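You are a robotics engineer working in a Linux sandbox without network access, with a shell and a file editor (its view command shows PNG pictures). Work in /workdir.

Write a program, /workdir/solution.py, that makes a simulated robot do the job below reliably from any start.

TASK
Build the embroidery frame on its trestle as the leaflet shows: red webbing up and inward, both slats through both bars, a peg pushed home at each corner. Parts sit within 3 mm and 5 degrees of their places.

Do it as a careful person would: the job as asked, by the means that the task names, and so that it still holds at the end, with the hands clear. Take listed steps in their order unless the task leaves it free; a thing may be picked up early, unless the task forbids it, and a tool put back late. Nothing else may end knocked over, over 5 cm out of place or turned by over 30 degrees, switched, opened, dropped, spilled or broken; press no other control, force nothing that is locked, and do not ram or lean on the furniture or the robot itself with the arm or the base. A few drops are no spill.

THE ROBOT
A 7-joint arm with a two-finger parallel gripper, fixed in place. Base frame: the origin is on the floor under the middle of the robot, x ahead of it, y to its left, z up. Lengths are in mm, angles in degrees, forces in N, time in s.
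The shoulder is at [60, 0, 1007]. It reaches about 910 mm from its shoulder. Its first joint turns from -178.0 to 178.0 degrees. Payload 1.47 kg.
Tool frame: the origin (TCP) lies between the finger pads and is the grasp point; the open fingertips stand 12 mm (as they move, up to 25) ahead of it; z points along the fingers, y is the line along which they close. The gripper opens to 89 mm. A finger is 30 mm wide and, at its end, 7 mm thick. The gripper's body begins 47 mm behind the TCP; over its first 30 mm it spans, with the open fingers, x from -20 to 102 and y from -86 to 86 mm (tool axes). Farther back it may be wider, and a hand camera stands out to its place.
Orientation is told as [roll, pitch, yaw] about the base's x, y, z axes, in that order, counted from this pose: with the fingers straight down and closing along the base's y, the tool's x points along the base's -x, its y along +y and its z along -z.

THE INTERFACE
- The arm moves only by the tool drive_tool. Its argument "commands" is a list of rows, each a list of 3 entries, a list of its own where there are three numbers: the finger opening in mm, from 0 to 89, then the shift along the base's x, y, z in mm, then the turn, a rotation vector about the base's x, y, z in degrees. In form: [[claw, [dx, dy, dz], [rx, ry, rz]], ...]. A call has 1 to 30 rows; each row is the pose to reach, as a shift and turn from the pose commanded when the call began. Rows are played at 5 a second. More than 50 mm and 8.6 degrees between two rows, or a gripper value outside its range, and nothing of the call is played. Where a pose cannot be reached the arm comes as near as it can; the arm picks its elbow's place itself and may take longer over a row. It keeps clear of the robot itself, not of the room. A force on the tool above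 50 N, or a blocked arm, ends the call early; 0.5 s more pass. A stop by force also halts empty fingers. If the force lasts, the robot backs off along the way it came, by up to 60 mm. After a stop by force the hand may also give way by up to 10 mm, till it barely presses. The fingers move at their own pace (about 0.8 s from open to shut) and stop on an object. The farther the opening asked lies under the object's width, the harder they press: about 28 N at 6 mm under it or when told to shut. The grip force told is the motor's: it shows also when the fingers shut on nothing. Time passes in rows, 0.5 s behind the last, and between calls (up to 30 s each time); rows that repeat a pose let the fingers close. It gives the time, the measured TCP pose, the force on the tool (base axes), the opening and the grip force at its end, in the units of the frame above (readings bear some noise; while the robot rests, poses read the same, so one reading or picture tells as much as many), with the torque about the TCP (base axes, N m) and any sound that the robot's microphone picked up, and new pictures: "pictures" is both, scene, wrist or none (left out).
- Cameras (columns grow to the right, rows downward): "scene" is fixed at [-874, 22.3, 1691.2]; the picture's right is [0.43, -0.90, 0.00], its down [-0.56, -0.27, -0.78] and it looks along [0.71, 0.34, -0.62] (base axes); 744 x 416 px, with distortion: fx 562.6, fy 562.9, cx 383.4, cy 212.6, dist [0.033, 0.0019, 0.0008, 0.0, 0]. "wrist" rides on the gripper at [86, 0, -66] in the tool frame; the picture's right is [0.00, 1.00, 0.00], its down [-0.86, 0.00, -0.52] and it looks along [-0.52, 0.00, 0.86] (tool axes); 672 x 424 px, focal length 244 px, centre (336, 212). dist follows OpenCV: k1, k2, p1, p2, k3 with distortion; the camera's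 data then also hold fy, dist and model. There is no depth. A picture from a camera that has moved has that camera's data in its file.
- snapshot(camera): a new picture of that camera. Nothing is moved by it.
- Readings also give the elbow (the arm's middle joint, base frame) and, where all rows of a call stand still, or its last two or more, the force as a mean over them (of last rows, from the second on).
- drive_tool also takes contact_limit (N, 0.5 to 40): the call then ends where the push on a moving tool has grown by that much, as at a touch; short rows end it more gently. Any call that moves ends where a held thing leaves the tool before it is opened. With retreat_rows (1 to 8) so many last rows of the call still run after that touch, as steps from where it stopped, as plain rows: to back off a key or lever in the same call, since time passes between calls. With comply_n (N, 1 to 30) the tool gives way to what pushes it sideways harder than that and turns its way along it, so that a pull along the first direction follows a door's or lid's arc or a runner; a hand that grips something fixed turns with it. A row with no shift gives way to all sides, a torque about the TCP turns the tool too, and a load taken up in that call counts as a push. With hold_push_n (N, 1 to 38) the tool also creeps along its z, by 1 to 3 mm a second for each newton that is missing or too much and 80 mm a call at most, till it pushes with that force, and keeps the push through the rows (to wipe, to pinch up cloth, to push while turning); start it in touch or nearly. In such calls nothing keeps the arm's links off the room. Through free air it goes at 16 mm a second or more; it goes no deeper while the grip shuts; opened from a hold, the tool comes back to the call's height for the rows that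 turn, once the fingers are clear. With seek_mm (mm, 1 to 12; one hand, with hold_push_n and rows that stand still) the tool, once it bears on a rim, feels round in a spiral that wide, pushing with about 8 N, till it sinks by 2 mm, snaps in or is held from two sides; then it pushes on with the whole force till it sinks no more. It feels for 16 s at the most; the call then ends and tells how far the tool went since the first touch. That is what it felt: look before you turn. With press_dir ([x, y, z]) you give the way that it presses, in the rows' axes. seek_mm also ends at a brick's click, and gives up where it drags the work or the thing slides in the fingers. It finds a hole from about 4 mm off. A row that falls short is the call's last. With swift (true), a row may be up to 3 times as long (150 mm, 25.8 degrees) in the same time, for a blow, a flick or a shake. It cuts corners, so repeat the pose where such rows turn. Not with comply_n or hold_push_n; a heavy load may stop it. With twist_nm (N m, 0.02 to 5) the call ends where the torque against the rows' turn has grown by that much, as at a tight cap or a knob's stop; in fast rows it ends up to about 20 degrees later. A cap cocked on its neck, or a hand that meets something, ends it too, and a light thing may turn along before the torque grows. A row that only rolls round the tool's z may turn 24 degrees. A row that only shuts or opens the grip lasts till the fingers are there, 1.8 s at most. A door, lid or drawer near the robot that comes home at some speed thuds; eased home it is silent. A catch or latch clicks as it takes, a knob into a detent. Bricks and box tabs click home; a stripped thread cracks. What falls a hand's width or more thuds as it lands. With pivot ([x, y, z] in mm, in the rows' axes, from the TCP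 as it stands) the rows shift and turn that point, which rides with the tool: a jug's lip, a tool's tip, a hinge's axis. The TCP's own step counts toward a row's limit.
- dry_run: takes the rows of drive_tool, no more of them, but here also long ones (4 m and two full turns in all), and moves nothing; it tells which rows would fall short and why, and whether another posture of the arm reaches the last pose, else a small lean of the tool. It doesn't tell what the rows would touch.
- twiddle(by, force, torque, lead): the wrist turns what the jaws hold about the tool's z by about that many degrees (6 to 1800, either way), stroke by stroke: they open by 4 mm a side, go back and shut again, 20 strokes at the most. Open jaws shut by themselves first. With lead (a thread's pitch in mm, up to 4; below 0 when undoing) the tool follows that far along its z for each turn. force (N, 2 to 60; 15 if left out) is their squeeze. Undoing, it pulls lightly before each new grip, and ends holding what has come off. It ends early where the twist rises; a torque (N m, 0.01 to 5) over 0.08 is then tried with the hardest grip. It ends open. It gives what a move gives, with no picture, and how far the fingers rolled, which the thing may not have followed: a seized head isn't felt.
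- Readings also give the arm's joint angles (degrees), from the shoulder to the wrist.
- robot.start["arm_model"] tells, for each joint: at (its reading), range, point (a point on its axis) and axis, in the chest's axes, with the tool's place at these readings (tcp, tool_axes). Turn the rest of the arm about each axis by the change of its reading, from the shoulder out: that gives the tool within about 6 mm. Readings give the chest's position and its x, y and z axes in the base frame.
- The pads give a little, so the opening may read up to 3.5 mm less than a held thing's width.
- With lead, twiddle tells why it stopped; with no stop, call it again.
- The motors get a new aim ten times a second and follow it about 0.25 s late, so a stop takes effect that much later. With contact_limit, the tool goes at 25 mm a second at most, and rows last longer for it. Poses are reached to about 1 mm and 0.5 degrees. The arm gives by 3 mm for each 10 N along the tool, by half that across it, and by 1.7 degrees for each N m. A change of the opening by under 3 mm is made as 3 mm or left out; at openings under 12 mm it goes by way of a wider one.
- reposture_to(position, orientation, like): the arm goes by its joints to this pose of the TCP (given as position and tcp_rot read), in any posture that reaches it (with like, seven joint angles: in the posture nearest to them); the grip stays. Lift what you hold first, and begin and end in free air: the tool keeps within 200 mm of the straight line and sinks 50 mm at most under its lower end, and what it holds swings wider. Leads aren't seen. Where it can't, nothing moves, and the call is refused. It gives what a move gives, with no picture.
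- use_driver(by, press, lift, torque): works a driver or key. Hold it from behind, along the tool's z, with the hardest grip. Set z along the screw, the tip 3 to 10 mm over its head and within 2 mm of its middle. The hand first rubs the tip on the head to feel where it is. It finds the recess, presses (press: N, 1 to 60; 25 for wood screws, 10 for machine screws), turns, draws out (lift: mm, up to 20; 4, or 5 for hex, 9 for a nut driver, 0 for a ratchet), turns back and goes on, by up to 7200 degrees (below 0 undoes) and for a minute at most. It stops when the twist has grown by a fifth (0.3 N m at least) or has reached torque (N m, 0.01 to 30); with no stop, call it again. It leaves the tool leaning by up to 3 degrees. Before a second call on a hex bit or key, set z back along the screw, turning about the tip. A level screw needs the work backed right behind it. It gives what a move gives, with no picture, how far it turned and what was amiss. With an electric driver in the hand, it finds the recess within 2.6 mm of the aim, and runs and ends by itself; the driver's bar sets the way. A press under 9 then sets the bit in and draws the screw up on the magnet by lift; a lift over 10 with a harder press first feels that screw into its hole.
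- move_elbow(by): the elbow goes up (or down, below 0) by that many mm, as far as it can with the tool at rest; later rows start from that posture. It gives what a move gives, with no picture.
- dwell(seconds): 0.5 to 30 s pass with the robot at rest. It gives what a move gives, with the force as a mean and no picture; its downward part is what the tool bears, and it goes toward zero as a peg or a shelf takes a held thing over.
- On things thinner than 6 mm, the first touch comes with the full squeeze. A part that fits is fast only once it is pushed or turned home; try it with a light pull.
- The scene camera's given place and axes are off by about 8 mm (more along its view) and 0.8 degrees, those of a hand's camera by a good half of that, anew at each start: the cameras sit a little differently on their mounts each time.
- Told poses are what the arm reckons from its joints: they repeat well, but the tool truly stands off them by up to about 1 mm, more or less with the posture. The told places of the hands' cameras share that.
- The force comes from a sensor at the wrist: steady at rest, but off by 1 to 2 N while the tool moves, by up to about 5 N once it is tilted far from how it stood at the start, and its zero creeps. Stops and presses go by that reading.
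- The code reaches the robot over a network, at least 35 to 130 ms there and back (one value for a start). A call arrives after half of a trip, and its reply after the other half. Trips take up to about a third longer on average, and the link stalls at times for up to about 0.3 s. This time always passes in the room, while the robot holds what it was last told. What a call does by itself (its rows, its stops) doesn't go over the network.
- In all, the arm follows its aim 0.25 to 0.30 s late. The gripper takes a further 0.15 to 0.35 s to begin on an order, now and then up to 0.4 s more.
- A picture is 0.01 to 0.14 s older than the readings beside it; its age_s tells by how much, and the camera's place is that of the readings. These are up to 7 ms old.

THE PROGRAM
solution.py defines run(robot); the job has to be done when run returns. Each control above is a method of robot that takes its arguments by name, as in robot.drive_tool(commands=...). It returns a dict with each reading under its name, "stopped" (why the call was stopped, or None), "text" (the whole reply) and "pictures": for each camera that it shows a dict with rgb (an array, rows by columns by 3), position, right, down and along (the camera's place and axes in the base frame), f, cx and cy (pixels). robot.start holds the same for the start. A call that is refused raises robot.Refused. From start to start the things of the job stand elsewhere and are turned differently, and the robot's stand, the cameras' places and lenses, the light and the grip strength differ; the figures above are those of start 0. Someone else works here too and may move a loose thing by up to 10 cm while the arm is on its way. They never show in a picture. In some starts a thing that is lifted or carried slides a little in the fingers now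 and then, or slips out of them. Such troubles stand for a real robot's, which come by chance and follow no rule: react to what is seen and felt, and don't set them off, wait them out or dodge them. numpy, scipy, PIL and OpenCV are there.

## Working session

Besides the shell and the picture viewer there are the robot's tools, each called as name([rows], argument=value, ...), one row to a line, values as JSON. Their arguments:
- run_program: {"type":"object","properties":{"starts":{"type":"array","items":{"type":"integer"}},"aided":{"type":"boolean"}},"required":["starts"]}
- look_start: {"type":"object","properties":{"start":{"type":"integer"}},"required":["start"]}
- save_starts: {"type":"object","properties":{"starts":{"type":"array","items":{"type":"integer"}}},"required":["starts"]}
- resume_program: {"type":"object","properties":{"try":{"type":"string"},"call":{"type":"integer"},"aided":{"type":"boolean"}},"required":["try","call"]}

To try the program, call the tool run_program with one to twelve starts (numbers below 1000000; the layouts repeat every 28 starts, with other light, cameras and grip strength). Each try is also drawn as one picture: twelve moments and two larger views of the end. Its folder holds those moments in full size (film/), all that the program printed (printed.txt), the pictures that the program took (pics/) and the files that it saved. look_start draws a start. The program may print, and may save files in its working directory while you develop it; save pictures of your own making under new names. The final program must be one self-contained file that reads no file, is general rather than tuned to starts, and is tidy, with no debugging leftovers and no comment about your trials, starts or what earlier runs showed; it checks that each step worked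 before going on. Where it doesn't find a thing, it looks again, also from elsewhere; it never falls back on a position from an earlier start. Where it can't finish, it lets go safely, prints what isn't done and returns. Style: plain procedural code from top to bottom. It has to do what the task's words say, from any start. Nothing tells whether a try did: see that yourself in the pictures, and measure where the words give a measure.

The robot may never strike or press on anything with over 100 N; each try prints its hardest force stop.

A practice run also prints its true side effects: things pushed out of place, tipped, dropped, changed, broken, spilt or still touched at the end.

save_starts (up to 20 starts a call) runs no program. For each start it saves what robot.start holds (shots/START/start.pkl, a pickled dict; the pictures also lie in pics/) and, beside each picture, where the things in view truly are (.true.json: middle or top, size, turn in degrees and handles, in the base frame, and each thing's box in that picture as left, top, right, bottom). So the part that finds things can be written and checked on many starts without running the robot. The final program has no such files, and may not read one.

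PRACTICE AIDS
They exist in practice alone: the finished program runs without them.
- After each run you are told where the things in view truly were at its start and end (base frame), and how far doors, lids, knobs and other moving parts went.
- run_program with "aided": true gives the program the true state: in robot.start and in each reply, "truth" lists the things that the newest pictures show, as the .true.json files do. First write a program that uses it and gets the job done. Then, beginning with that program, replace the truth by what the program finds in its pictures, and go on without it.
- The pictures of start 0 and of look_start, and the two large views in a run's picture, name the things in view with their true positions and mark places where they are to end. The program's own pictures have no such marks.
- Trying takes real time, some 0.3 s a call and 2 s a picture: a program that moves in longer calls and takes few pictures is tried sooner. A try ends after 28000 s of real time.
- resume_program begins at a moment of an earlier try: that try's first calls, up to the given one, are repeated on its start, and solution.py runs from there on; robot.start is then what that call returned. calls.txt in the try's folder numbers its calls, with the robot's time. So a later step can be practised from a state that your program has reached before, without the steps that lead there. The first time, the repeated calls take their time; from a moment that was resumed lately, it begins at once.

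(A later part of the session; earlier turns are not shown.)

View /workdir/runs/031_start49/film.png

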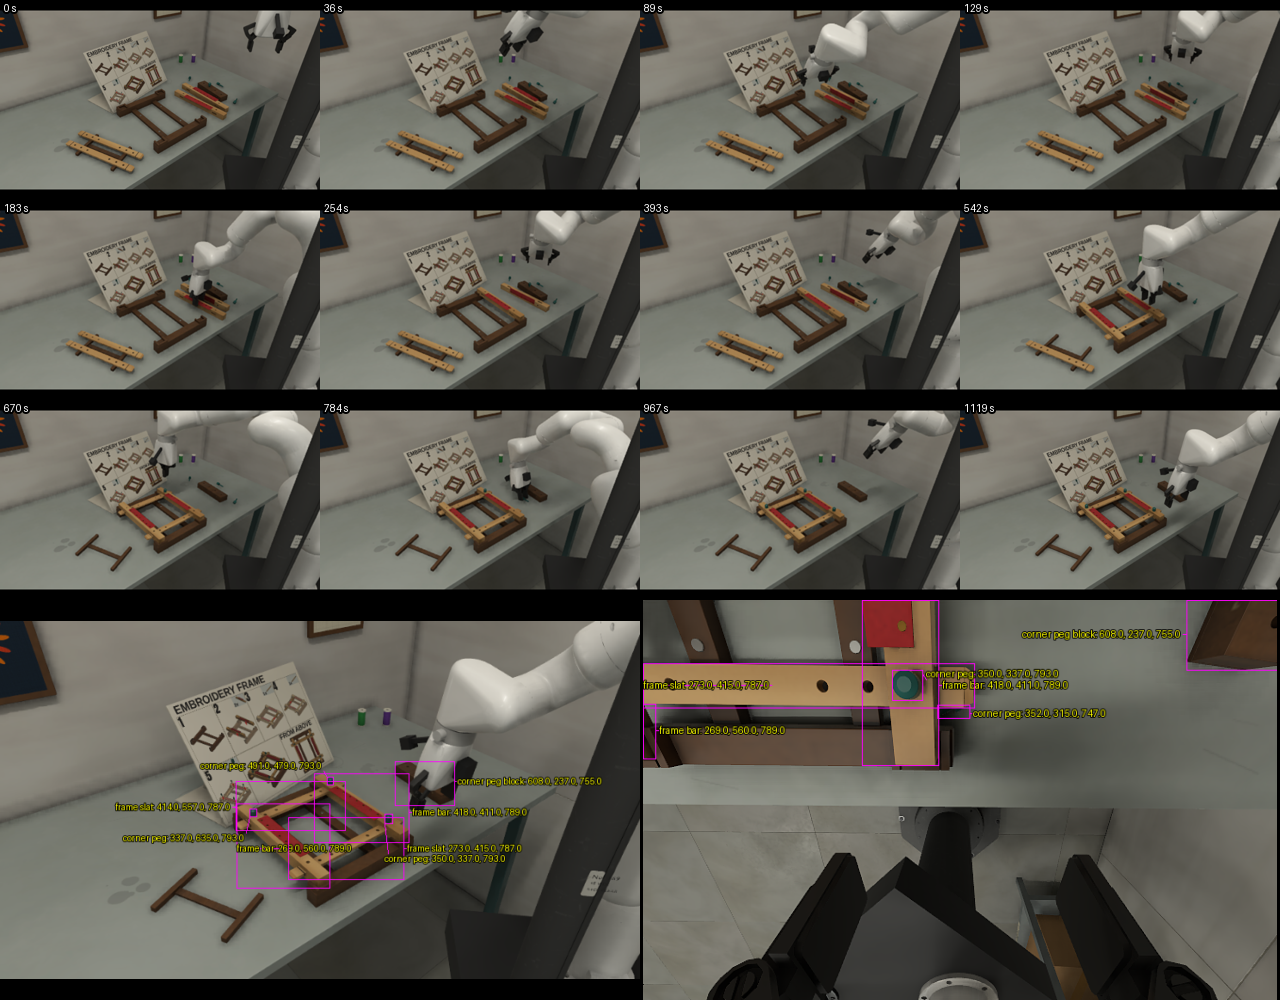

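```bash
cd /workdir; cat src/a_geom.py src/c_arm.py
```

```text
"""Builds the embroidery frame on its trestle: two bars, two slats, four pegs.

Parts are found by fitting their outlines in the hand camera's pictures. Poses
are 4x4 matrices; lengths are in mm and angles in degrees.
"""
import itertools

import cv2
import numpy as np
from scipy.spatial import ConvexHull
from scipy.spatial.transform import Rotation

S = {}  # what is known about the robot and the room during a run


# ---------------------------------------------------------------- poses

def shift(x=0.0, y=0.0, z=0.0):
    T = np.eye(4)
    T[:3, 3] = x, y, z
    return T


def turn(x=0.0, y=0.0, z=0.0):
    T = np.eye(4)
    T[:3, :3] = Rotation.from_rotvec([x, y, z], degrees=True).as_matrix()
    return T


def inv(T):
    return np.linalg.inv(T)


def apply(T, points):
    return np.asarray(points, float) @ T[:3, :3].T + T[:3, 3]


def rotvec(R):
    return Rotation.from_matrix(R[:3, :3]).as_rotvec(degrees=True)


def heading(v):
    return np.degrees(np.arctan2(v[1], v[0]))


def apart(A, B):
    """Distance and angle between two poses."""
    return np.linalg.norm(A[:3, 3] - B[:3, 3]), np.linalg.norm(rotvec(inv(A) @ B))


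DOWN = turn(y=180)  # the tool with its fingers straight down


# ---------------------------------------------------------------- shapes

def box(xs, ys, zs):
    return np.array(list(itertools.product(xs, ys, zs)), float)


def rings(profile, x=0.0, y=0.0):
    """Circles about a line along z, one for each (radius, height)."""
    a = np.linspace(0, 2 * np.pi, 24, endpoint=False)
    return np.array([[x + r * np.cos(t), y + r * np.sin(t), z] for r, z in profile for t in a])


# A shape is a list of convex pieces: (corners, colour key, facing). The key
# weighs red, green and blue so that the piece reads higher than what is around
# it. A mark on a surface has the direction it faces; a solid piece has None.
WOOD, DARK, BRIGHT, HOLE, RED, TEAL = np.array(
    [[1, 0, -1], [.3, -.3, -.7], [0, .3, .5], [-1, 0, 1], [1, -1.3, .3], [-2.4, 1.2, .75]], np.float32)
UP = np.array([0, 0, 1.0])
SIDES = (-1, 1)

BAR_X, SLAT_Y = 110.0, 100.0  # the corners, from the trestle's middle
SEAT, BAR_HALF = 34.0, 14.0  # the pockets' floor over the table; half a bar's thickness
LEVEL = SEAT + BAR_HALF  # the bars' and slats' middle over the table
PEG_HEAD = 16.0  # the height of a peg's head

BAR_NAMES = {-1: "left bar", 1: "right bar"}
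SLAT_NAMES = {-1: "near slat", 1: "far slat"}
PEG_NAMES = {(-1, -1): "near left peg", (1, -1): "near right peg", (-1, 1): "far left peg", (1, 1): "far right peg"}

TRESTLE = (
    [(box((-134.6, 134.6), (128 * j, 158 * j), (0, SEAT)), DARK, None) for j in SIDES]
    + [(box((87.5 * i, 132.6 * i), (128 * j, 158.3 * j), (SEAT, 44)), DARK, None)
       for i in SIDES for j in SIDES]
    + [(box((48 * i, 72 * i), (-130, 130), (0, 12)), DARK, None) for i in SIDES]
    + [(rings([(4.5, 13.3)], 60 * i, 70 * j), BRIGHT, UP) for i in SIDES for j in SIDES])
BAR = (
    [(box((-14, 14), (-150, 150), (-14, 14)), WOOD, None),
     (box((-4, 23), (-80, 80), (14, 15)), RED, None)]
    + [(rings([(3.4, 14 * k)], 0, SLAT_Y * j), HOLE, UP * k) for j in SIDES for k in SIDES]
    + [(box([14 * i], SLAT_Y * j + np.array([-12.5, 12.5]), (-4, 4)), HOLE, np.array([i, 0, 0]))
       for i in SIDES for j in SIDES])
SLAT = (
    [(np.vstack([box((-144, 144), (-12, 12), (-3.5, 3.5)),
                 box((-150, 150), (-9, 9), (-1.5, 1.5))]), WOOD, None)]
    + [(rings([(3.4, 3.5)], x * i), HOLE, UP) for x in (50, 80, 110) for i in SIDES])
BLOCK = [(box((-25, 25), (-90, 90), (-15, 15)), DARK, None)]
TABLE = [(box((-1500, 1500), (-1500, 1500), (-100, 0)), None, None)]
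LEAFLET = [(box((-210, 210), (0, 12), (0, 300)), None, None)]
# A peg's origin is the middle of its head; z runs from its point to its head.
PEG = [(rings([(4, 8), (7.3, 4.5), (7.3, -8)]), TEAL, None),
       (rings([(2.9, -8), (2.9, -37), (1, -42)]), TEAL, None)]
SHAPES = {"bar": BAR, "slat": SLAT, "peg": PEG, "block": BLOCK}


def upright(T):
    return T[2, 2] > 0.8


def finger_tip(gap):
    """How far the fingertips stand ahead of the TCP at this opening."""
    return np.interp(gap, [0, 15, 30, 45, 60, 75, 89], [24.3, 24.6, 24.3, 23, 20.6, 17, 12])


# A finger's stretches, from its tip back: half its width, its thickness, and where the stretch begins and ends.
FINGER = [(15, 7.5, 0, 12), (15, 10, 12, 24), (15, 14, 24, 45), (19, 20, 43, 95), (13, 29, 45, 53), (13, 42, 53, 95)]


def fingers(gap):
    """Both fingers as a shape in the tool frame."""
    tip, half = finger_tip(gap), gap / 2
    return [(box((-x, x), (half * j, (half + thick) * j), (tip - back, tip - front)), None, None)
            for x, thick, front, back in FINGER for j in SIDES]


PALM = [(box((-20, 38), (-32, 32), (-70, -46)), None, None)]  # as far as it shows in the hand's pictures
# The rest of the hand in the tool frame: camera, palm, body and wrist.
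HAND = [(box(*ranges), None, None) for ranges in [
    ((60, 102), (-62, 62), (-90, -47)), ((-20, 70), (-35, 35), (-90, -47)),
    ((-40, 40), (-60, 60), (-150, -77)), ((-46, 46), (-46, 46), (-295, -150))]]


def blocks(things):
    """The boxes round all pieces of things, a list of (pose, shape).

    Each box is a matrix that maps the cube from -1 to 1 onto it.
    """
    return np.array([T @ shift(*(corners.min(0) + corners.max(0)) / 2) @ np.diag([*np.ptp(corners, axis=0) / 2, 1])
                     for T, shape in things for corners, _, facing in shape if facing is None])


def clearance(first, second):
    """The least gap between two sets of boxes; below zero where they overlap."""
    a, b = np.broadcast_arrays(first[:, None, :3].swapaxes(2, 3), second[None, :, :3].swapaxes(2, 3))
    sides = np.concatenate([a[:, :, :3], b[:, :, :3]], 2)
    crossed = np.cross(a[:, :, :3, None], b[:, :, None, :3]).reshape(*a.shape[:2], 9, 3)
    axes = np.concatenate([sides, crossed + 1e-6], 2)
    axes /= np.linalg.norm(axes, axis=3, keepdims=True)
    between = abs(axes @ (a - b)[:, :, 3, :, None])[..., 0]
    return (between - abs(axes @ sides.swapaxes(2, 3)).sum(3)).max(2).min()


# ---------------------------------------------------------------- the arm

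class Mishap(Exception):
    """Something went otherwise than planned, so the step has to begin anew."""


# The robot's own column and mast, which the hand and its load keep off.
MAST = np.array([-105.0, 150.0])
BODY = [(box((-25, 145), (-85, 85), (0, 1100)), None, None),
        (box(MAST[0] + [-35, 35], MAST[1] + [-35, 35], (0, 2000)), None, None)]


def note(reply):
    """Keeps the readings of a reply."""
    T = shift(*reply["position"])
    T[:3, :3] = Rotation.from_euler("xyz", reply["tcp_rot"], degrees=True).as_matrix()
    S.update(tool=T @ DOWN, gap=reply["finger_gap"], joints=np.array(reply["joint angles"], float),
             force=np.array(reply["ft_force"], float))
    if S["held"] and (S["gap"] < S["held"]["width"] - 3 or "left the tool" in str(reply["stopped"])):
        kind, S["held"] = S["held"]["kind"], None
        raise Mishap("the %s has slipped out of the fingers" % kind)
    return reply


def chain(angles):
    """The tool's pose and each joint's point and axis, for rows of joint angles."""
    arm = S["arm"]
    T = np.tile(np.eye(4), (len(angles), 1, 1))
    points, axes = [], []
    for i, (point, axis) in enumerate(zip(arm["point"], arm["axis"])):
        points.append(T[:, :3, :3] @ point + T[:, :3, 3])
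        axes.append(T[:, :3, :3] @ axis)
        step = np.tile(np.eye(4), (len(angles), 1, 1))
        step[:, :3, :3] = Rotation.from_rotvec(np.outer(angles[:, i] - arm["at"][i], axis), degrees=True).as_matrix()
        step[:, :3, 3] = point - step[:, :3, :3] @ point
        T = T @ step
    return T @ arm["tool"], np.stack(points, 1), np.stack(axes, 1)


def postures(T):
    """The postures in which the tool has pose T, as (strain, joint angles), easiest first."""
    arm = S["arm"]
    wrist = apply(T, [0, 0, -247]) - arm["point"][0]
    if np.linalg.norm(wrist) > 722:
        return []
    q = np.array([[heading(wrist) - 0.6 * swivel, 30, swivel, 90, roll, 60, spin]
                  for swivel in (-35, 0, 30, 60) for roll in (-110, 0, 110) for spin in (-120, 0, 120)])
    freedom = np.array([1, 1, 0.3, 1, 1, 1, 1])[:, None]
    low, high = arm["range"].T
    for _ in range(30):
        pose, points, axes = chain(q)
        askew = Rotation.from_matrix(T[:3, :3] @ pose[:, :3, :3].swapaxes(1, 2)).as_rotvec()
        error = np.c_[T[:3, 3] - pose[:, :3, 3], 200 * askew]
        J = np.concatenate([np.cross(axes, pose[:, None, :3, 3] - points), 200 * axes], 2)
        K = J * freedom
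        step = (freedom * K @ np.linalg.solve(K.swapaxes(1, 2) @ K + 60 * np.eye(6), error[..., None]))[..., 0]
        q = q + np.degrees(step) / np.maximum(1, abs(step).max(1, keepdims=True) / 0.5)
        q = np.clip((q + 180) % 360 - 180, np.where(low < -170, -180, low), np.where(low < -170, 180, high))
    links = points[:, [1, 3, 4], :2]
    along = np.linspace(links[:, :-1], links[:, 1:], 8)
    mast = np.linalg.norm(along - MAST, axis=3).min((0, 2))
    room = np.minimum(q - low, high - q).min(1)
    agility = np.linalg.svd(J, compute_uv=False)[:, -1]
    strain = ((np.maximum(0, 25 - room) / 10) ** 2 + (np.maximum(0, 125 - mast) / 20) ** 2
              + (np.maximum(0, 70 - agility) / 20) ** 2 + (q[:, 2] / 60) ** 2 + (q[:, 4] / 150) ** 2)
    usable = ((np.linalg.norm(error, axis=1) < 1) & (room > 4) & (q[:, 3] > 31) & (mast > 70) & (agility > 15)
              & (points[:, 4, 2] > S["frame"][2, 3] + 135))
    found = []
    for i in np.argsort(strain):
        if usable[i] and all(abs(q[i] - other).max() > 8 for _, other in found):
            found.append((strain[i], q[i]))
    return found


def obstacles(but=None):
    """Boxes round everything known in the room, but for the part with this pose."""
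    loose = [(T, SHAPES[kind]) for kind, poses in S["loose"].items() for T in poses]
    return blocks([(T, shape) for T, shape in S["fixed"] + list(S["built"].values()) + loose
                   if but is None or apart(T, but)[0] > 1])


def above_table(room):
    """These boxes without the table, for when the fingertips may touch it."""
    return room[room[:, 2, 3] > S["frame"][2, 3]]


def hand(gap):
    """Boxes round the hand in the tool frame."""
    return blocks([(np.eye(4), HAND + fingers(gap))])


def hand_clearance(poses, room):
    """How far the hand and its load stay from the room with the tool at each of these poses."""
    own = hand(S["gap"])
    if S["held"]:
        own = np.vstack([own, blocks([(S["held"]["pose"], S["held"]["shape"])])])
    return np.array([clearance(T @ own, room) for T in poses])


def path_clearance(angles):
    """How far the forearm, the hand and its load stay from the room in each posture."""
    room, (poses, points, _) = obstacles(), chain(angles)
    forearms = [np.array([shift(*point) @ np.diag([50, 50, 50, 1]) for point in np.linspace(p[3], p[4], 4)[2:]])
                for p in points]
    return np.minimum(hand_clearance(poses, room), [clearance(forearm, room[len(BODY):]) for forearm in forearms])


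def wide_enough(gaps):
    """Whether a way with these gaps is safe: it is nowhere much tighter than at its ends."""
    return gaps[-1] > 5 and gaps.min() > min(35, gaps[0] - 4, gaps[-1] - 4)


def reposture(T, like):
    """Takes the tool to pose T by the arm's joints, in the posture nearest to like."""
    turned = Rotation.from_matrix((T @ inv(DOWN))[:3, :3]).as_euler("xyz", degrees=True)
    reply = note(S["robot"].reposture_to(position=T[:3, 3].tolist(), orientation=turned.tolist(), like=like.tolist()))
    if reply["stopped"]:
        raise Mishap("the arm was stopped on its way: %s" % reply["stopped"])


def lifted(q, height):
    """Postures near the rows of q that have the tool at this height at least."""
    for _ in range(6):
        pose, points, axes = chain(q)
        slope = np.cross(axes, pose[:, None, :3, 3] - points)[..., 2]
        q = q + np.degrees(slope * (np.maximum(0, height - pose[:, 2, 3]) / (slope ** 2).sum(1))[:, None])
    return np.clip(q, *(S["arm"]["range"] + [5, -5]).T)


def go_by_joints(T):
    """Takes the tool to pose T by its joints, if there is a way that is clear of the room."""
    goals = sorted(postures(T), key=lambda goal: goal[0] + abs(goal[1] - S["joints"]).max() / 150)
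    level = (S["tool"][2, 3] + T[2, 3]) / 2
    for legs, raised in ((1, 0), (2, 30), (2, 100), (3, 60), (4, 120), (4, 220)):
        for _, goal in goals[:5]:
            stops = np.linspace(S["joints"], goal, legs + 1)
            stops[1:-1] = lifted(stops, level + raised)[1:-1]
            way = np.linspace(stops[:-1], stops[1:], 4 + 16 // legs, axis=1).reshape(-1, 7)
            if wide_enough(path_clearance(way)):
                try:
                    for stop in stops[1:-1]:
                        reposture(chain(stop[None])[0][0], stop)
                    reposture(T, goal)
                    return True
                except S["robot"].Refused:
                    continue
    return False


def go_straight(T):
    """Takes the tool to pose T in a straight line, if that is clear of the room."""
    start = S["tool"]
    way, swing = T[:3, 3] - start[:3, 3], rotvec(inv(start) @ T)
    poses = [shift(*way * t) @ start @ turn(*swing * t) for t in np.linspace(0, 1, 20)]
    return (np.linalg.norm(swing) < 70 and any(strain < 4 for strain, _ in postures(T))
            and wide_enough(hand_clearance(poses, obstacles())) and move(T, limit=10, step=5))


def try_travel(T):
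    """Takes the tool to pose T, if need be by way of a roomier place. Tells whether it got there."""
    if go_by_joints(T) or go_straight(T):
        return True
    x, y, z = S["tool"][:3, 3] - S["arm"]["point"][0]
    outward = np.clip(480 / np.hypot(x, y), 0.8, 1.4) - 1
    go_straight(shift(x * outward, y * outward, 40 - z) @ S["tool"])
    return go_by_joints(T) or go_straight(T)


def travel(T):
    if not try_travel(T):
        raise Mishap("the arm finds no clear way")


def move(T, limit=None, step=30.0):
    """Moves the tool straight to T; with a limit, till it meets that force. Tells whether it arrived."""
    way, swing = T[:3, 3] - S["tool"][:3, 3], rotvec(T @ inv(S["tool"]))
    count = int(min(30, 1 + max(np.linalg.norm(way) / step, np.linalg.norm(swing) / 7)))
    rows = [[S["claw"], (way * t).tolist(), (swing * t).tolist()] for t in np.arange(1, count + 1) / count]
    reply = note(S["robot"].drive_tool(commands=rows, **({"contact_limit": limit} if limit else {})))
    if reply["stopped"] and not limit:
        raise Mishap("the arm was stopped: %s" % reply["stopped"])
    return not reply["stopped"] and apart(T, S["tool"])[0] < 3


def rise(height):
    move(shift(z=height) @ S["tool"])


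def withdraw(gap):
    """Opens the fingers, draws them back and lifts the hand over everything on the table."""
    set_claw(min(89, gap))
    if S["tool"][2, 2] > -0.9:
        move(S["tool"] @ shift(z=-30), step=10)
    rise(max(0, S["frame"][2, 3] + 150 - S["tool"][2, 3]))


def set_claw(gap):
    """Opens or shuts the fingers; whatever they held is let go."""
    S.update(claw=float(gap), held=None)
    note(S["robot"].drive_tool(commands=[[S["claw"], [0, 0, 0], [0, 0, 0]]]))


def look():
    """A picture from the hand's camera, taken once the arm has come to rest."""
    reply = note(S["robot"].drive_tool(commands=[[S["claw"], [0, 0, 0], [0, 0, 0]]], pictures="wrist"))
    return make_view(reply["pictures"]["wrist"], S["tool"], S["gap"])


def easiest(plans, best=np.inf, choice=None):
    """The fault and details of the best plan that the arm can carry out, if that beats the one given.

    Each plan is (fault, tool poses, details); the poses' strain adds to its fault.
    """
    strains = {}
    for fault, poses, details in sorted(plans, key=lambda plan: plan[0]):
        for T in poses:
            if fault < best:
                key = T.round(1).tobytes()
                if key not in strains:
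                    strains[key] = min([strain for strain, _ in postures(T)], default=np.inf)
                fault += strains[key]
        if fault < best:
            best, choice = fault, details
    return best, choice


def learn_arm(start):
    """Keeps the arm's joints and their ranges, in the base frame."""
    model, chest = start["arm_model"], np.array(start["chest position"])
    tool = shift(*chest + model["tcp"])
    tool[:3, :3] = Rotation.from_matrix(np.array(model["tool_axes"]).T).as_matrix()
    S["arm"] = {"at": np.array(model["at"]), "range": np.array(model["range"]), "tool": tool,
                "point": chest + model["point"],
                "axis": np.array(model["axis"]) / np.linalg.norm(model["axis"], axis=1, keepdims=True)}
```

```bash
cd /workdir && cat src/h_pegs.py src/y_run.py
```

```text
# ---------------------------------------------------------------- the pegs

PEG_POINT = (0, 0, -42)


def peg_place(corner, out=0.0, yaw=0.0):
    """A peg's pose in the trestle's frame, when it stands out by so much from being home."""
    return shift(BAR_X * corner[0], SLAT_Y * corner[1], LEVEL + BAR_HALF + PEG_HEAD / 2 + out) @ turn(z=yaw)


def low_grasp(point, under, yaw, tilt, width, aside=0.0, roll=0.0):
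    """The tool with a point between its pads, near their low corner, and its fingertips so far under the point."""
    low_corner = np.sign(tilt) * max(0, 15 - 3.2 / max(1e-3, np.sin(np.radians(abs(tilt)))))
    T = tool_pose(point, yaw, tilt) @ turn(x=roll) @ shift(x=low_corner + aside)
    lowest = min(apply(T, corners)[:, 2].min() for corners, _, _ in fingers(width)[:2])
    return T @ shift(z=(max(S["frame"][2, 3] + 0.3, point[2] - under) - lowest) / T[2, 2])


def peg_grasps(P):
    """Ways to grip a peg, the best first: (fault, tool pose, width, whether it can go straight to its hole).

    A lying peg is gripped across its head, from end to end or across its shaft.
    """
    back, (head, middle, shaft) = heading(P[:3, 2]), apply(P, np.outer([0, -17, -31], UP))
    if upright(P):
        grasps = []
        for tilt, yaw in itertools.product((0, 15, -15, 28), range(0, 360, 30)):
            T = tool_pose(head, back + yaw, tilt) @ shift(z=6 - finger_tip(15))
            # The fingers should close square to the peg, and the camera see it from the side.
            x, y, z = (inv(T) @ P)[:3, 2]
            grasps.append((abs(tilt) / 20 + 15 * abs(y) + max(0, heading([-z, x]) - 5) / 8, T, 15, True))
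        return sorted(grasps, key=lambda grasp: grasp[0])
    level = abs(P[2, 2]) < 0.12
    under = 10 if level and head[2] < S["frame"][2, 3] + 10 else 6.5
    grasps = [(abs(tilt + 20) / 10, low_grasp(head, under, back, tilt, 15), 15, P[2, 2] > -0.12)
              for tilt in (-18, -25, -10)]
    stances = [(tilt, 0) for tilt in (-20, 0, 12, 22, 30, 36, 45, 54)] + [(0, -1), (0, 1), (8, -0.7)]
    for yaw, (tilt, side) in itertools.product((back, back + 180), stances):
        fault = 4 + abs(tilt) / 30 + abs(side) / 2
        for skew in (0, -20, 20, -40, 40, -55, 55):
            for extra, point, width, aside in ((0, head, 15, 11), (1.5, shaft, 6, 7)):
                T = low_grasp(point, under, yaw + skew, tilt, width, aside * side)
                grasps.append((fault + extra + abs(skew) / 6, T, width, False))
        for skew in (0, -10, 10) if level else ():
            T = low_grasp(middle, under, yaw + 90 + skew, tilt, 50, (9.5 - abs(skew) / 4) * side)
            grasps.append((fault + 1 + abs(skew) / 10, T, 50, False))
    return sorted(grasps, key=lambda grasp: grasp[0])


def plan_peg(P, now=None):
    """The fault of the best way to grip a peg at pose P, and that way if there is one.

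    The peg may still lie elsewhere now.
    """
    room = np.vstack([above_table(obstacles(but=P if now is None else now)), blocks([(P, PEG)])])
    best, plan = 28, None
    for fault, T, width, direct in peg_grasps(P):
        if fault < best:
            plans = [(fault + abs(12 - spare) / 6 + crowding(T, width + spare, room, 3) + tried_before(T),
                      [T, shift(z=HOVER) @ T], (inv(P) @ T, width + spare, width, direct)) for spare in (12, 7, 22)]
            best, plan = easiest(plans, best, plan)
    return best, plan


def teal_covered(views, T):
    """How many more pixels of the pegs' colour than of others a peg with pose T covers in the pictures."""
    total = 0
    for view in views:
        mask = np.zeros(view["rgb"].shape[:2], np.uint8)
        for corners, _, _ in PEG:
            paint(mask, view, T, corners)
        total += (2 * colours(view)["teal"][mask > hidden(view)] - 1).sum()
    return total


def triangulate_peg(view, P):
    """The pose of a peg that may lean or lie on other things, from this picture and one from the side."""
    pixel, table = project(view, P, [[0, 0, 0]]), S["frame"][2, 3]
    heads = [on_plane(view, pixel, table + z)[0] for z in np.arange(7.5, 105, 4)]
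    inward = S["frame"][:3, 3] - heads[5]
    views = [view, look_from(heads[5] + turn(z=heading(inward))[:3, 0] * 70 + [0, 0, 180])]
    fits = [fit(views, PEG, P, peg_leeway(P), reach=4, covers=covering("peg", P))]
    for pitch in range(-90, 50, 15) if fits[0][1] < 0.9 else ():
        poses = peg_poses(heads, pitch)
        T = likeliest_peg(views, poses[(poses @ [*PEG_POINT, 1])[:, 2] > table - 4])
        T, share = fit(views, PEG, T, [4, 4, 4, 8, 8, 0.01], reach=6)
        if share > max(0.45, fits[0][1]):
            fits.append((T, share))
    return max(fits, key=lambda result: teal_covered(views, result[0]) * (0.5 + result[1]))[0]


def inspect_peg(P):
    """The peg near pose P as seen from close above it."""
    set_claw(89)
    view = look_from(P[:3, 3] + [0, 0, 190])
    for i, old in enumerate(S["loose"]["block"]):
        T, share = fit([view], BLOCK, old, [3, 3, 0.5, 0.1, 0.1, 2])
        S["loose"]["block"][i] = T if share > 0.6 else old
    seen = sorted(find_pegs(view), key=lambda T: apart(T, P)[0])
    S["loose"]["peg"] = seen + [T for T in S["loose"]["peg"] if apart(T, P)[0] > 1
                                and all(apart(T, other)[0] > 14 for other in seen)]
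    if not seen:
        raise Mishap("the peg is no longer where it was")
    P, share = fit([view], PEG, seen[0], peg_leeway(seen[0]), reach=4)
    if share < 0.7 or on_trestle(P) or any(apart(P, T)[0] < 40 for T in S["failed"]):
        P = triangulate_peg(view, P)
    S["loose"]["peg"][0] = P
    return P


def plan_rake(P):
    """Where the shut fingers begin and end to push a peg along its length, and where that leaves the peg."""
    room, plans = above_table(obstacles(but=P)), []
    stances = [(180, 0, 0), (180, 15, 0), (180, 30, 0), (0, 0, 0), (0, -15, 0)]
    stances += [(yaw, 0, roll) for yaw in (0, 180) for roll in (-28, 28)]
    for (way, rear), distance in itertools.product(((1, -42), (-1, 8)), (40, 70, 110)):
        toward = heading(way * P[:3, 2])
        forward = turn(z=toward)[:3, 0]
        goal = shift(*forward * distance) @ P
        swept = blocks([(shift(*forward * along) @ P, PEG) for along in np.linspace(0, distance, 5)])
        if clearance(swept, room) < -3 or (inv(S["frame"]) @ goal)[1, 3] < -150:
            continue
        then = distance / 40 + plan_peg(goal, P)[0]
        for (yaw, tilt, roll), aside in itertools.product(stances, range(-9, 10, 3)):
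            point = apply(P, [0, 0, rear]) + apply(turn(z=toward), [-22, aside, 0])
            start = low_grasp(point, 5.5, toward + yaw, tilt, 0, roll=roll)
            poses = [shift(*forward * along) @ start for along in np.linspace(0, distance + abs(rear) + 5, 4)]
            fault = max(crowding(T, 0, room, 2) for T in poses) + tried_before(start)
            if fault < 20:
                plans.append((then + fault + abs(tilt + roll) / 30 + abs(aside) / 6, [start, poses[-1]],
                              (start, poses[-1], goal)))
    plan = easiest(plans)[1]
    if plan is None:
        raise Mishap("a peg is out of reach")
    return plan


def rake_peg(P):
    """Pushes a peg that is too hemmed in to be gripped to a better place."""
    start, end, goal = plan_rake(P)
    S["failed"].append(start)
    set_claw(0)
    travel(shift(z=HOVER) @ start)
    move(start, limit=4, step=3)
    if apart(S["tool"], start)[0] > 3.5:
        raise Mishap("the fingers met something beside the peg")
    move(end, limit=5, step=5)
    withdraw(0)
    S["loose"]["peg"] = [goal if T is P else T for T in S["loose"]["peg"]]
    return goal


def free_peg():
    """Draws the held peg out sideways, if something is in the way of lifting it."""
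    T, held = held_pose(), S["held"]
    if held["width"] < 16.5:
        # In so narrow a grip, a peg that was taken askew has swung square to the fingers.
        pivot = shift(*apply(T, [0, 0, -31 if held["width"] < 10 else 0]))
        skew = (heading(S["tool"][:3, 1]) - heading(T[:3, 2])) % 180 - 90
        held["pose"] = inv(S["tool"]) @ pivot @ turn(z=skew) @ inv(pivot) @ T
    room, ways = above_table(obstacles()), []
    for distance, yaw in itertools.product((0, 15, 30, 50), range(0, 360, 20)):
        way = turn(z=yaw)[:3, 0] * distance + 2 * UP
        poses = [shift(*way / 2) @ S["tool"]] + [shift(*way + z * UP) @ S["tool"] for z in range(0, 70, 10)]
        ways.append((distance / 25 + max(0, 2 - hand_clearance(poses, room).min()), way))
    move(shift(*min(ways, key=lambda way: way[0])[1]) @ S["tool"], limit=5, step=4)


def plan_corner():
    """Which corner the held peg goes to, from which side, and how deep the fingers let it in."""
    room, own, plans = obstacles(), hand(S["gap"] + 10), []
    for corner, yaw in itertools.product(PEG_NAMES, range(0, 360, 15)):
        if PEG_NAMES[corner] not in S["built"]:
            for out in (8, 12, 16, 19, 22):
                T = carrying(S["frame"] @ peg_place(corner, out, yaw))
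                if clearance(T @ own, room) > 1:
                    fault = out / 8 + 5 * (clearance(T @ own[:len(HAND)], room) < 15) - corner[1]
                    plans.append((fault, [T, shift(z=65) @ T], (corner, yaw, out)))
                    break
    plan = easiest(plans)[1]
    if plan is None:
        raise Mishap("the peg can't reach a corner in this grip")
    return plan


def hole_seen(view, corner, covers):
    """The trestle's pose as the bar at this corner shows it in the picture."""
    place = bar_place(corner[0])
    others = [thing for name, thing in S["built"].items() if name in PEG_NAMES.values()]
    T, share = fit([view], BAR, S["frame"] @ place, [1.5, 1.5, 0.4, 0.1, 0.1, 0.2], reach=6, covers=others + covers)
    return T @ inv(place) if share > 0.5 else S["frame"]


def insert_peg(corner, yaw, out):
    """Puts the held peg's point into the hole at a corner and lowers it as far as the fingers allow."""
    beside = S["frame"] @ shift(y=20 * corner[1])  # here the point shows against plain wood
    hole = (S["frame"] @ peg_place(corner, -PEG_HEAD / 2), [(rings([(5, 0)]), None, None)])
    travel(carrying(beside @ peg_place(corner, 85, yaw)))
    for x, y in ((0, 0), (0, 0), (1.5, 0), (-1.5, 0), (0, 1.5), (0, -1.5)):
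        move(carrying(beside @ peg_place(corner, 46, yaw)))
        measure_held(look(), [2, 0.7, 2, 1.5, 6, 0.01])
        S["begun"].add(PEG_NAMES[corner])
        bring(S["frame"] @ peg_place(corner, 43, yaw), PEG_POINT)
        view = look()
        if shows(view, held_pose(), PEG, [hole]):
            measure_held(view, [1, 0.5, 1, 1, 1, 0.01], [hole])
        frame = hole_seen(view, corner, [(held_pose(), PEG)])
        bring(frame @ shift(x, y) @ peg_place(corner, 38, yaw), PEG_POINT)
        move(shift(z=out - 38) @ S["tool"], limit=10, step=1.2)
        height = (inv(frame @ peg_place(corner)) @ held_pose())[2, 3]
        if height < 26:
            return withdraw(27)
        rise(46 - height)
    raise Mishap("the peg doesn't find its hole")


def see_peg(view, corner):
    """How far the peg at a corner stands out from being home; infinity if there is none."""
    fits = [fit([view], PEG[:1], S["frame"] @ peg_place(corner, out), [1, 1, 3, 1, 1, 0.01], reach=4)
            for out in (0, 6, 12, 18, 24)]
    T, share = max(fits, key=lambda result: result[1])
    return (inv(S["frame"] @ peg_place(corner)) @ T)[2, 3] if share > 0.55 else np.inf


def press_peg(corner):
    """Pushes the peg at a corner home with the shut fingers."""
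    name, top = PEG_NAMES[corner], apply(S["frame"] @ peg_place(corner), [0, 0, PEG_HEAD / 2])
    room, plans = obstacles(), []
    for yaw, tilt in itertools.product(range(0, 360, 30), (0, 8, 16)):
        T = tool_pose(top, yaw, tilt) @ shift(z=-finger_tip(0))
        plans.append((tilt / 4 + crowding(T, 0, room, 12), [T], T))
    T = easiest(plans)[1]
    if T is None:
        raise Mishap("the %s is out of reach" % name)
    set_claw(0)
    travel(shift(z=70) @ T)
    move(shift(z=45) @ T)
    out = see_peg(look(), corner)
    for _ in range(3):
        if out > 30:
            S["begun"].discard(name)
            raise Mishap("the %s isn't in its hole" % name)
        move(shift(z=out + 5) @ T)
        move(shift(z=-24) @ T, limit=30, step=1.5)
        felt = S["tool"][2, 3] - T[2, 3]
        move(shift(z=45) @ T)
        out = see_peg(look(), corner)
        if felt < 1.5 and out < 2:
            rise(50)
            return mark_built(name, peg_place(corner), PEG)
    raise Mishap("the %s doesn't go home" % name)


def fit_peg():
    """Takes the handiest peg to a corner; one that is awkward to grip is first laid on a better place."""
    for corner, name in PEG_NAMES.items():
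        if name in S["begun"]:
            return press_peg(corner)
    P = min(survey("peg"), key=lambda T: plan_peg(T)[0] - urgency(T))
    for _ in range(3):
        P = inspect_peg(P)
        plan = plan_peg(P)[1]
        if plan is None:
            P = rake_peg(P)
            continue
        grasp, gap, width, direct = plan
        pick("peg", P, grasp, gap, width, peg_leeway(P))
        if not upright(P):
            free_peg()
        rise(max(30, S["frame"][2, 3] + 115 - S["tool"][2, 3]))
        if direct and S["gap"] < 16.5:
            # The peg is round, so its y may be taken as the line along which the fingers close.
            held, spin = S["held"], turn(z=heading(S["held"]["pose"][1]) - 90)
            held["pose"], held["from"] = held["pose"] @ spin, held["from"] @ spin
            corner, yaw, out = plan_corner()
            insert_peg(corner, yaw, out)
            return press_peg(corner)
        P = lay_aside([(0, turn(x=90), 0)], lambda P: peg_grasps(P)[0][1])
        S["loose"]["peg"].append(P)


# ---------------------------------------------------------------- the job

def let_go():
    """Puts down what the hand holds, where it was taken if that can be done, and takes the hand clear."""
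    held = S["held"]
    if held and held["from"] is not None:
        P, held["from"] = held["from"], None
        rise(40)
        return set_down(P)
    if S["claw"] == 0 and S["gap"] > 3:
        move(shift(z=S["frame"][2, 3] - S["tool"][2, 3]) @ S["tool"], limit=3, step=2)
    withdraw(S["gap"] + 10)


def check_frame():
    """Looks at the parts that have been placed, and gives the names of those that no picture shows in place."""
    doubted = list(S["built"])
    set_claw(89)
    for eye in ((0, -20, 280), (-70, -60, 250), (70, 30, 250)):
        if doubted:
            view = look_from(apply(S["frame"], eye), heading(S["frame"][:3, 1]))
            fine = [name for corner, name in PEG_NAMES.items() if name in doubted and see_peg(view, corner) < 4]
            fine += [name for name in doubted if name not in PEG_NAMES.values()
                     and out_of_place(view, name, *S["built"][name]) < 3]
            doubted = [name for name in doubted if name not in fine]
    return doubted


def reopen(name):
    """Counts a part as missing again, unless a later part locks it where it is."""
    row = name.split()[0]
    later = [other for other in [*S["built"], *S["begun"]]
             if name.endswith("bar") and other.endswith("slat")
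             or name.endswith("slat") and other.endswith("peg") and other.startswith(row)]
    if not later:
        del S["built"][name]
        S["begun"].add(name)


def next_step():
    """Works on the first part that is still missing."""
    name = missing()[0]
    if name in BAR_NAMES.values():
        lay_bar()
    elif name in SLAT_NAMES.values():
        thread_slat(-1 if name == SLAT_NAMES[-1] else 1)
    else:
        fit_peg()


def run(robot):
    """Builds the frame step by step; after a mishap it lets go, looks at the work and goes on from there."""
    S.clear()
    S.update(robot=robot, found=False, held=None, claw=89.0, built={}, begun=set(), failed=[],
             loose={"bar": [], "slat": [], "peg": [], "block": []})
    learn_arm(robot.start)
    note(robot.start)
    S["lens"] = apply(inv(S["tool"]), robot.start["pictures"]["wrist"]["position"])
    upset, doubted, fewest, setbacks = False, [], len(missing()), 0
    while setbacks < 12:
        try:
            if upset:
                let_go()
            if not S["found"]:
                find_trestle()
            if upset or not missing():
                doubted = check_frame()
                for name in reversed(doubted):
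                    reopen(name)
            upset = False
            if not missing():
                break
            next_step()
        except (Mishap, robot.Refused) as trouble:
            print("Trying again: %s" % trouble)
            upset = True
        setbacks = 0 if len(missing()) < fewest else setbacks + 1
        fewest = min(fewest, len(missing()))
    for _ in range(3):
        try:
            if upset:
                let_go()
            upset = False
        except (Mishap, robot.Refused):
            continue
    undone = missing() + [name for name in doubted if name in S["built"]]
    print("Not seen in place: %s." % ", ".join(undone) if undone else "The frame is built.")
```

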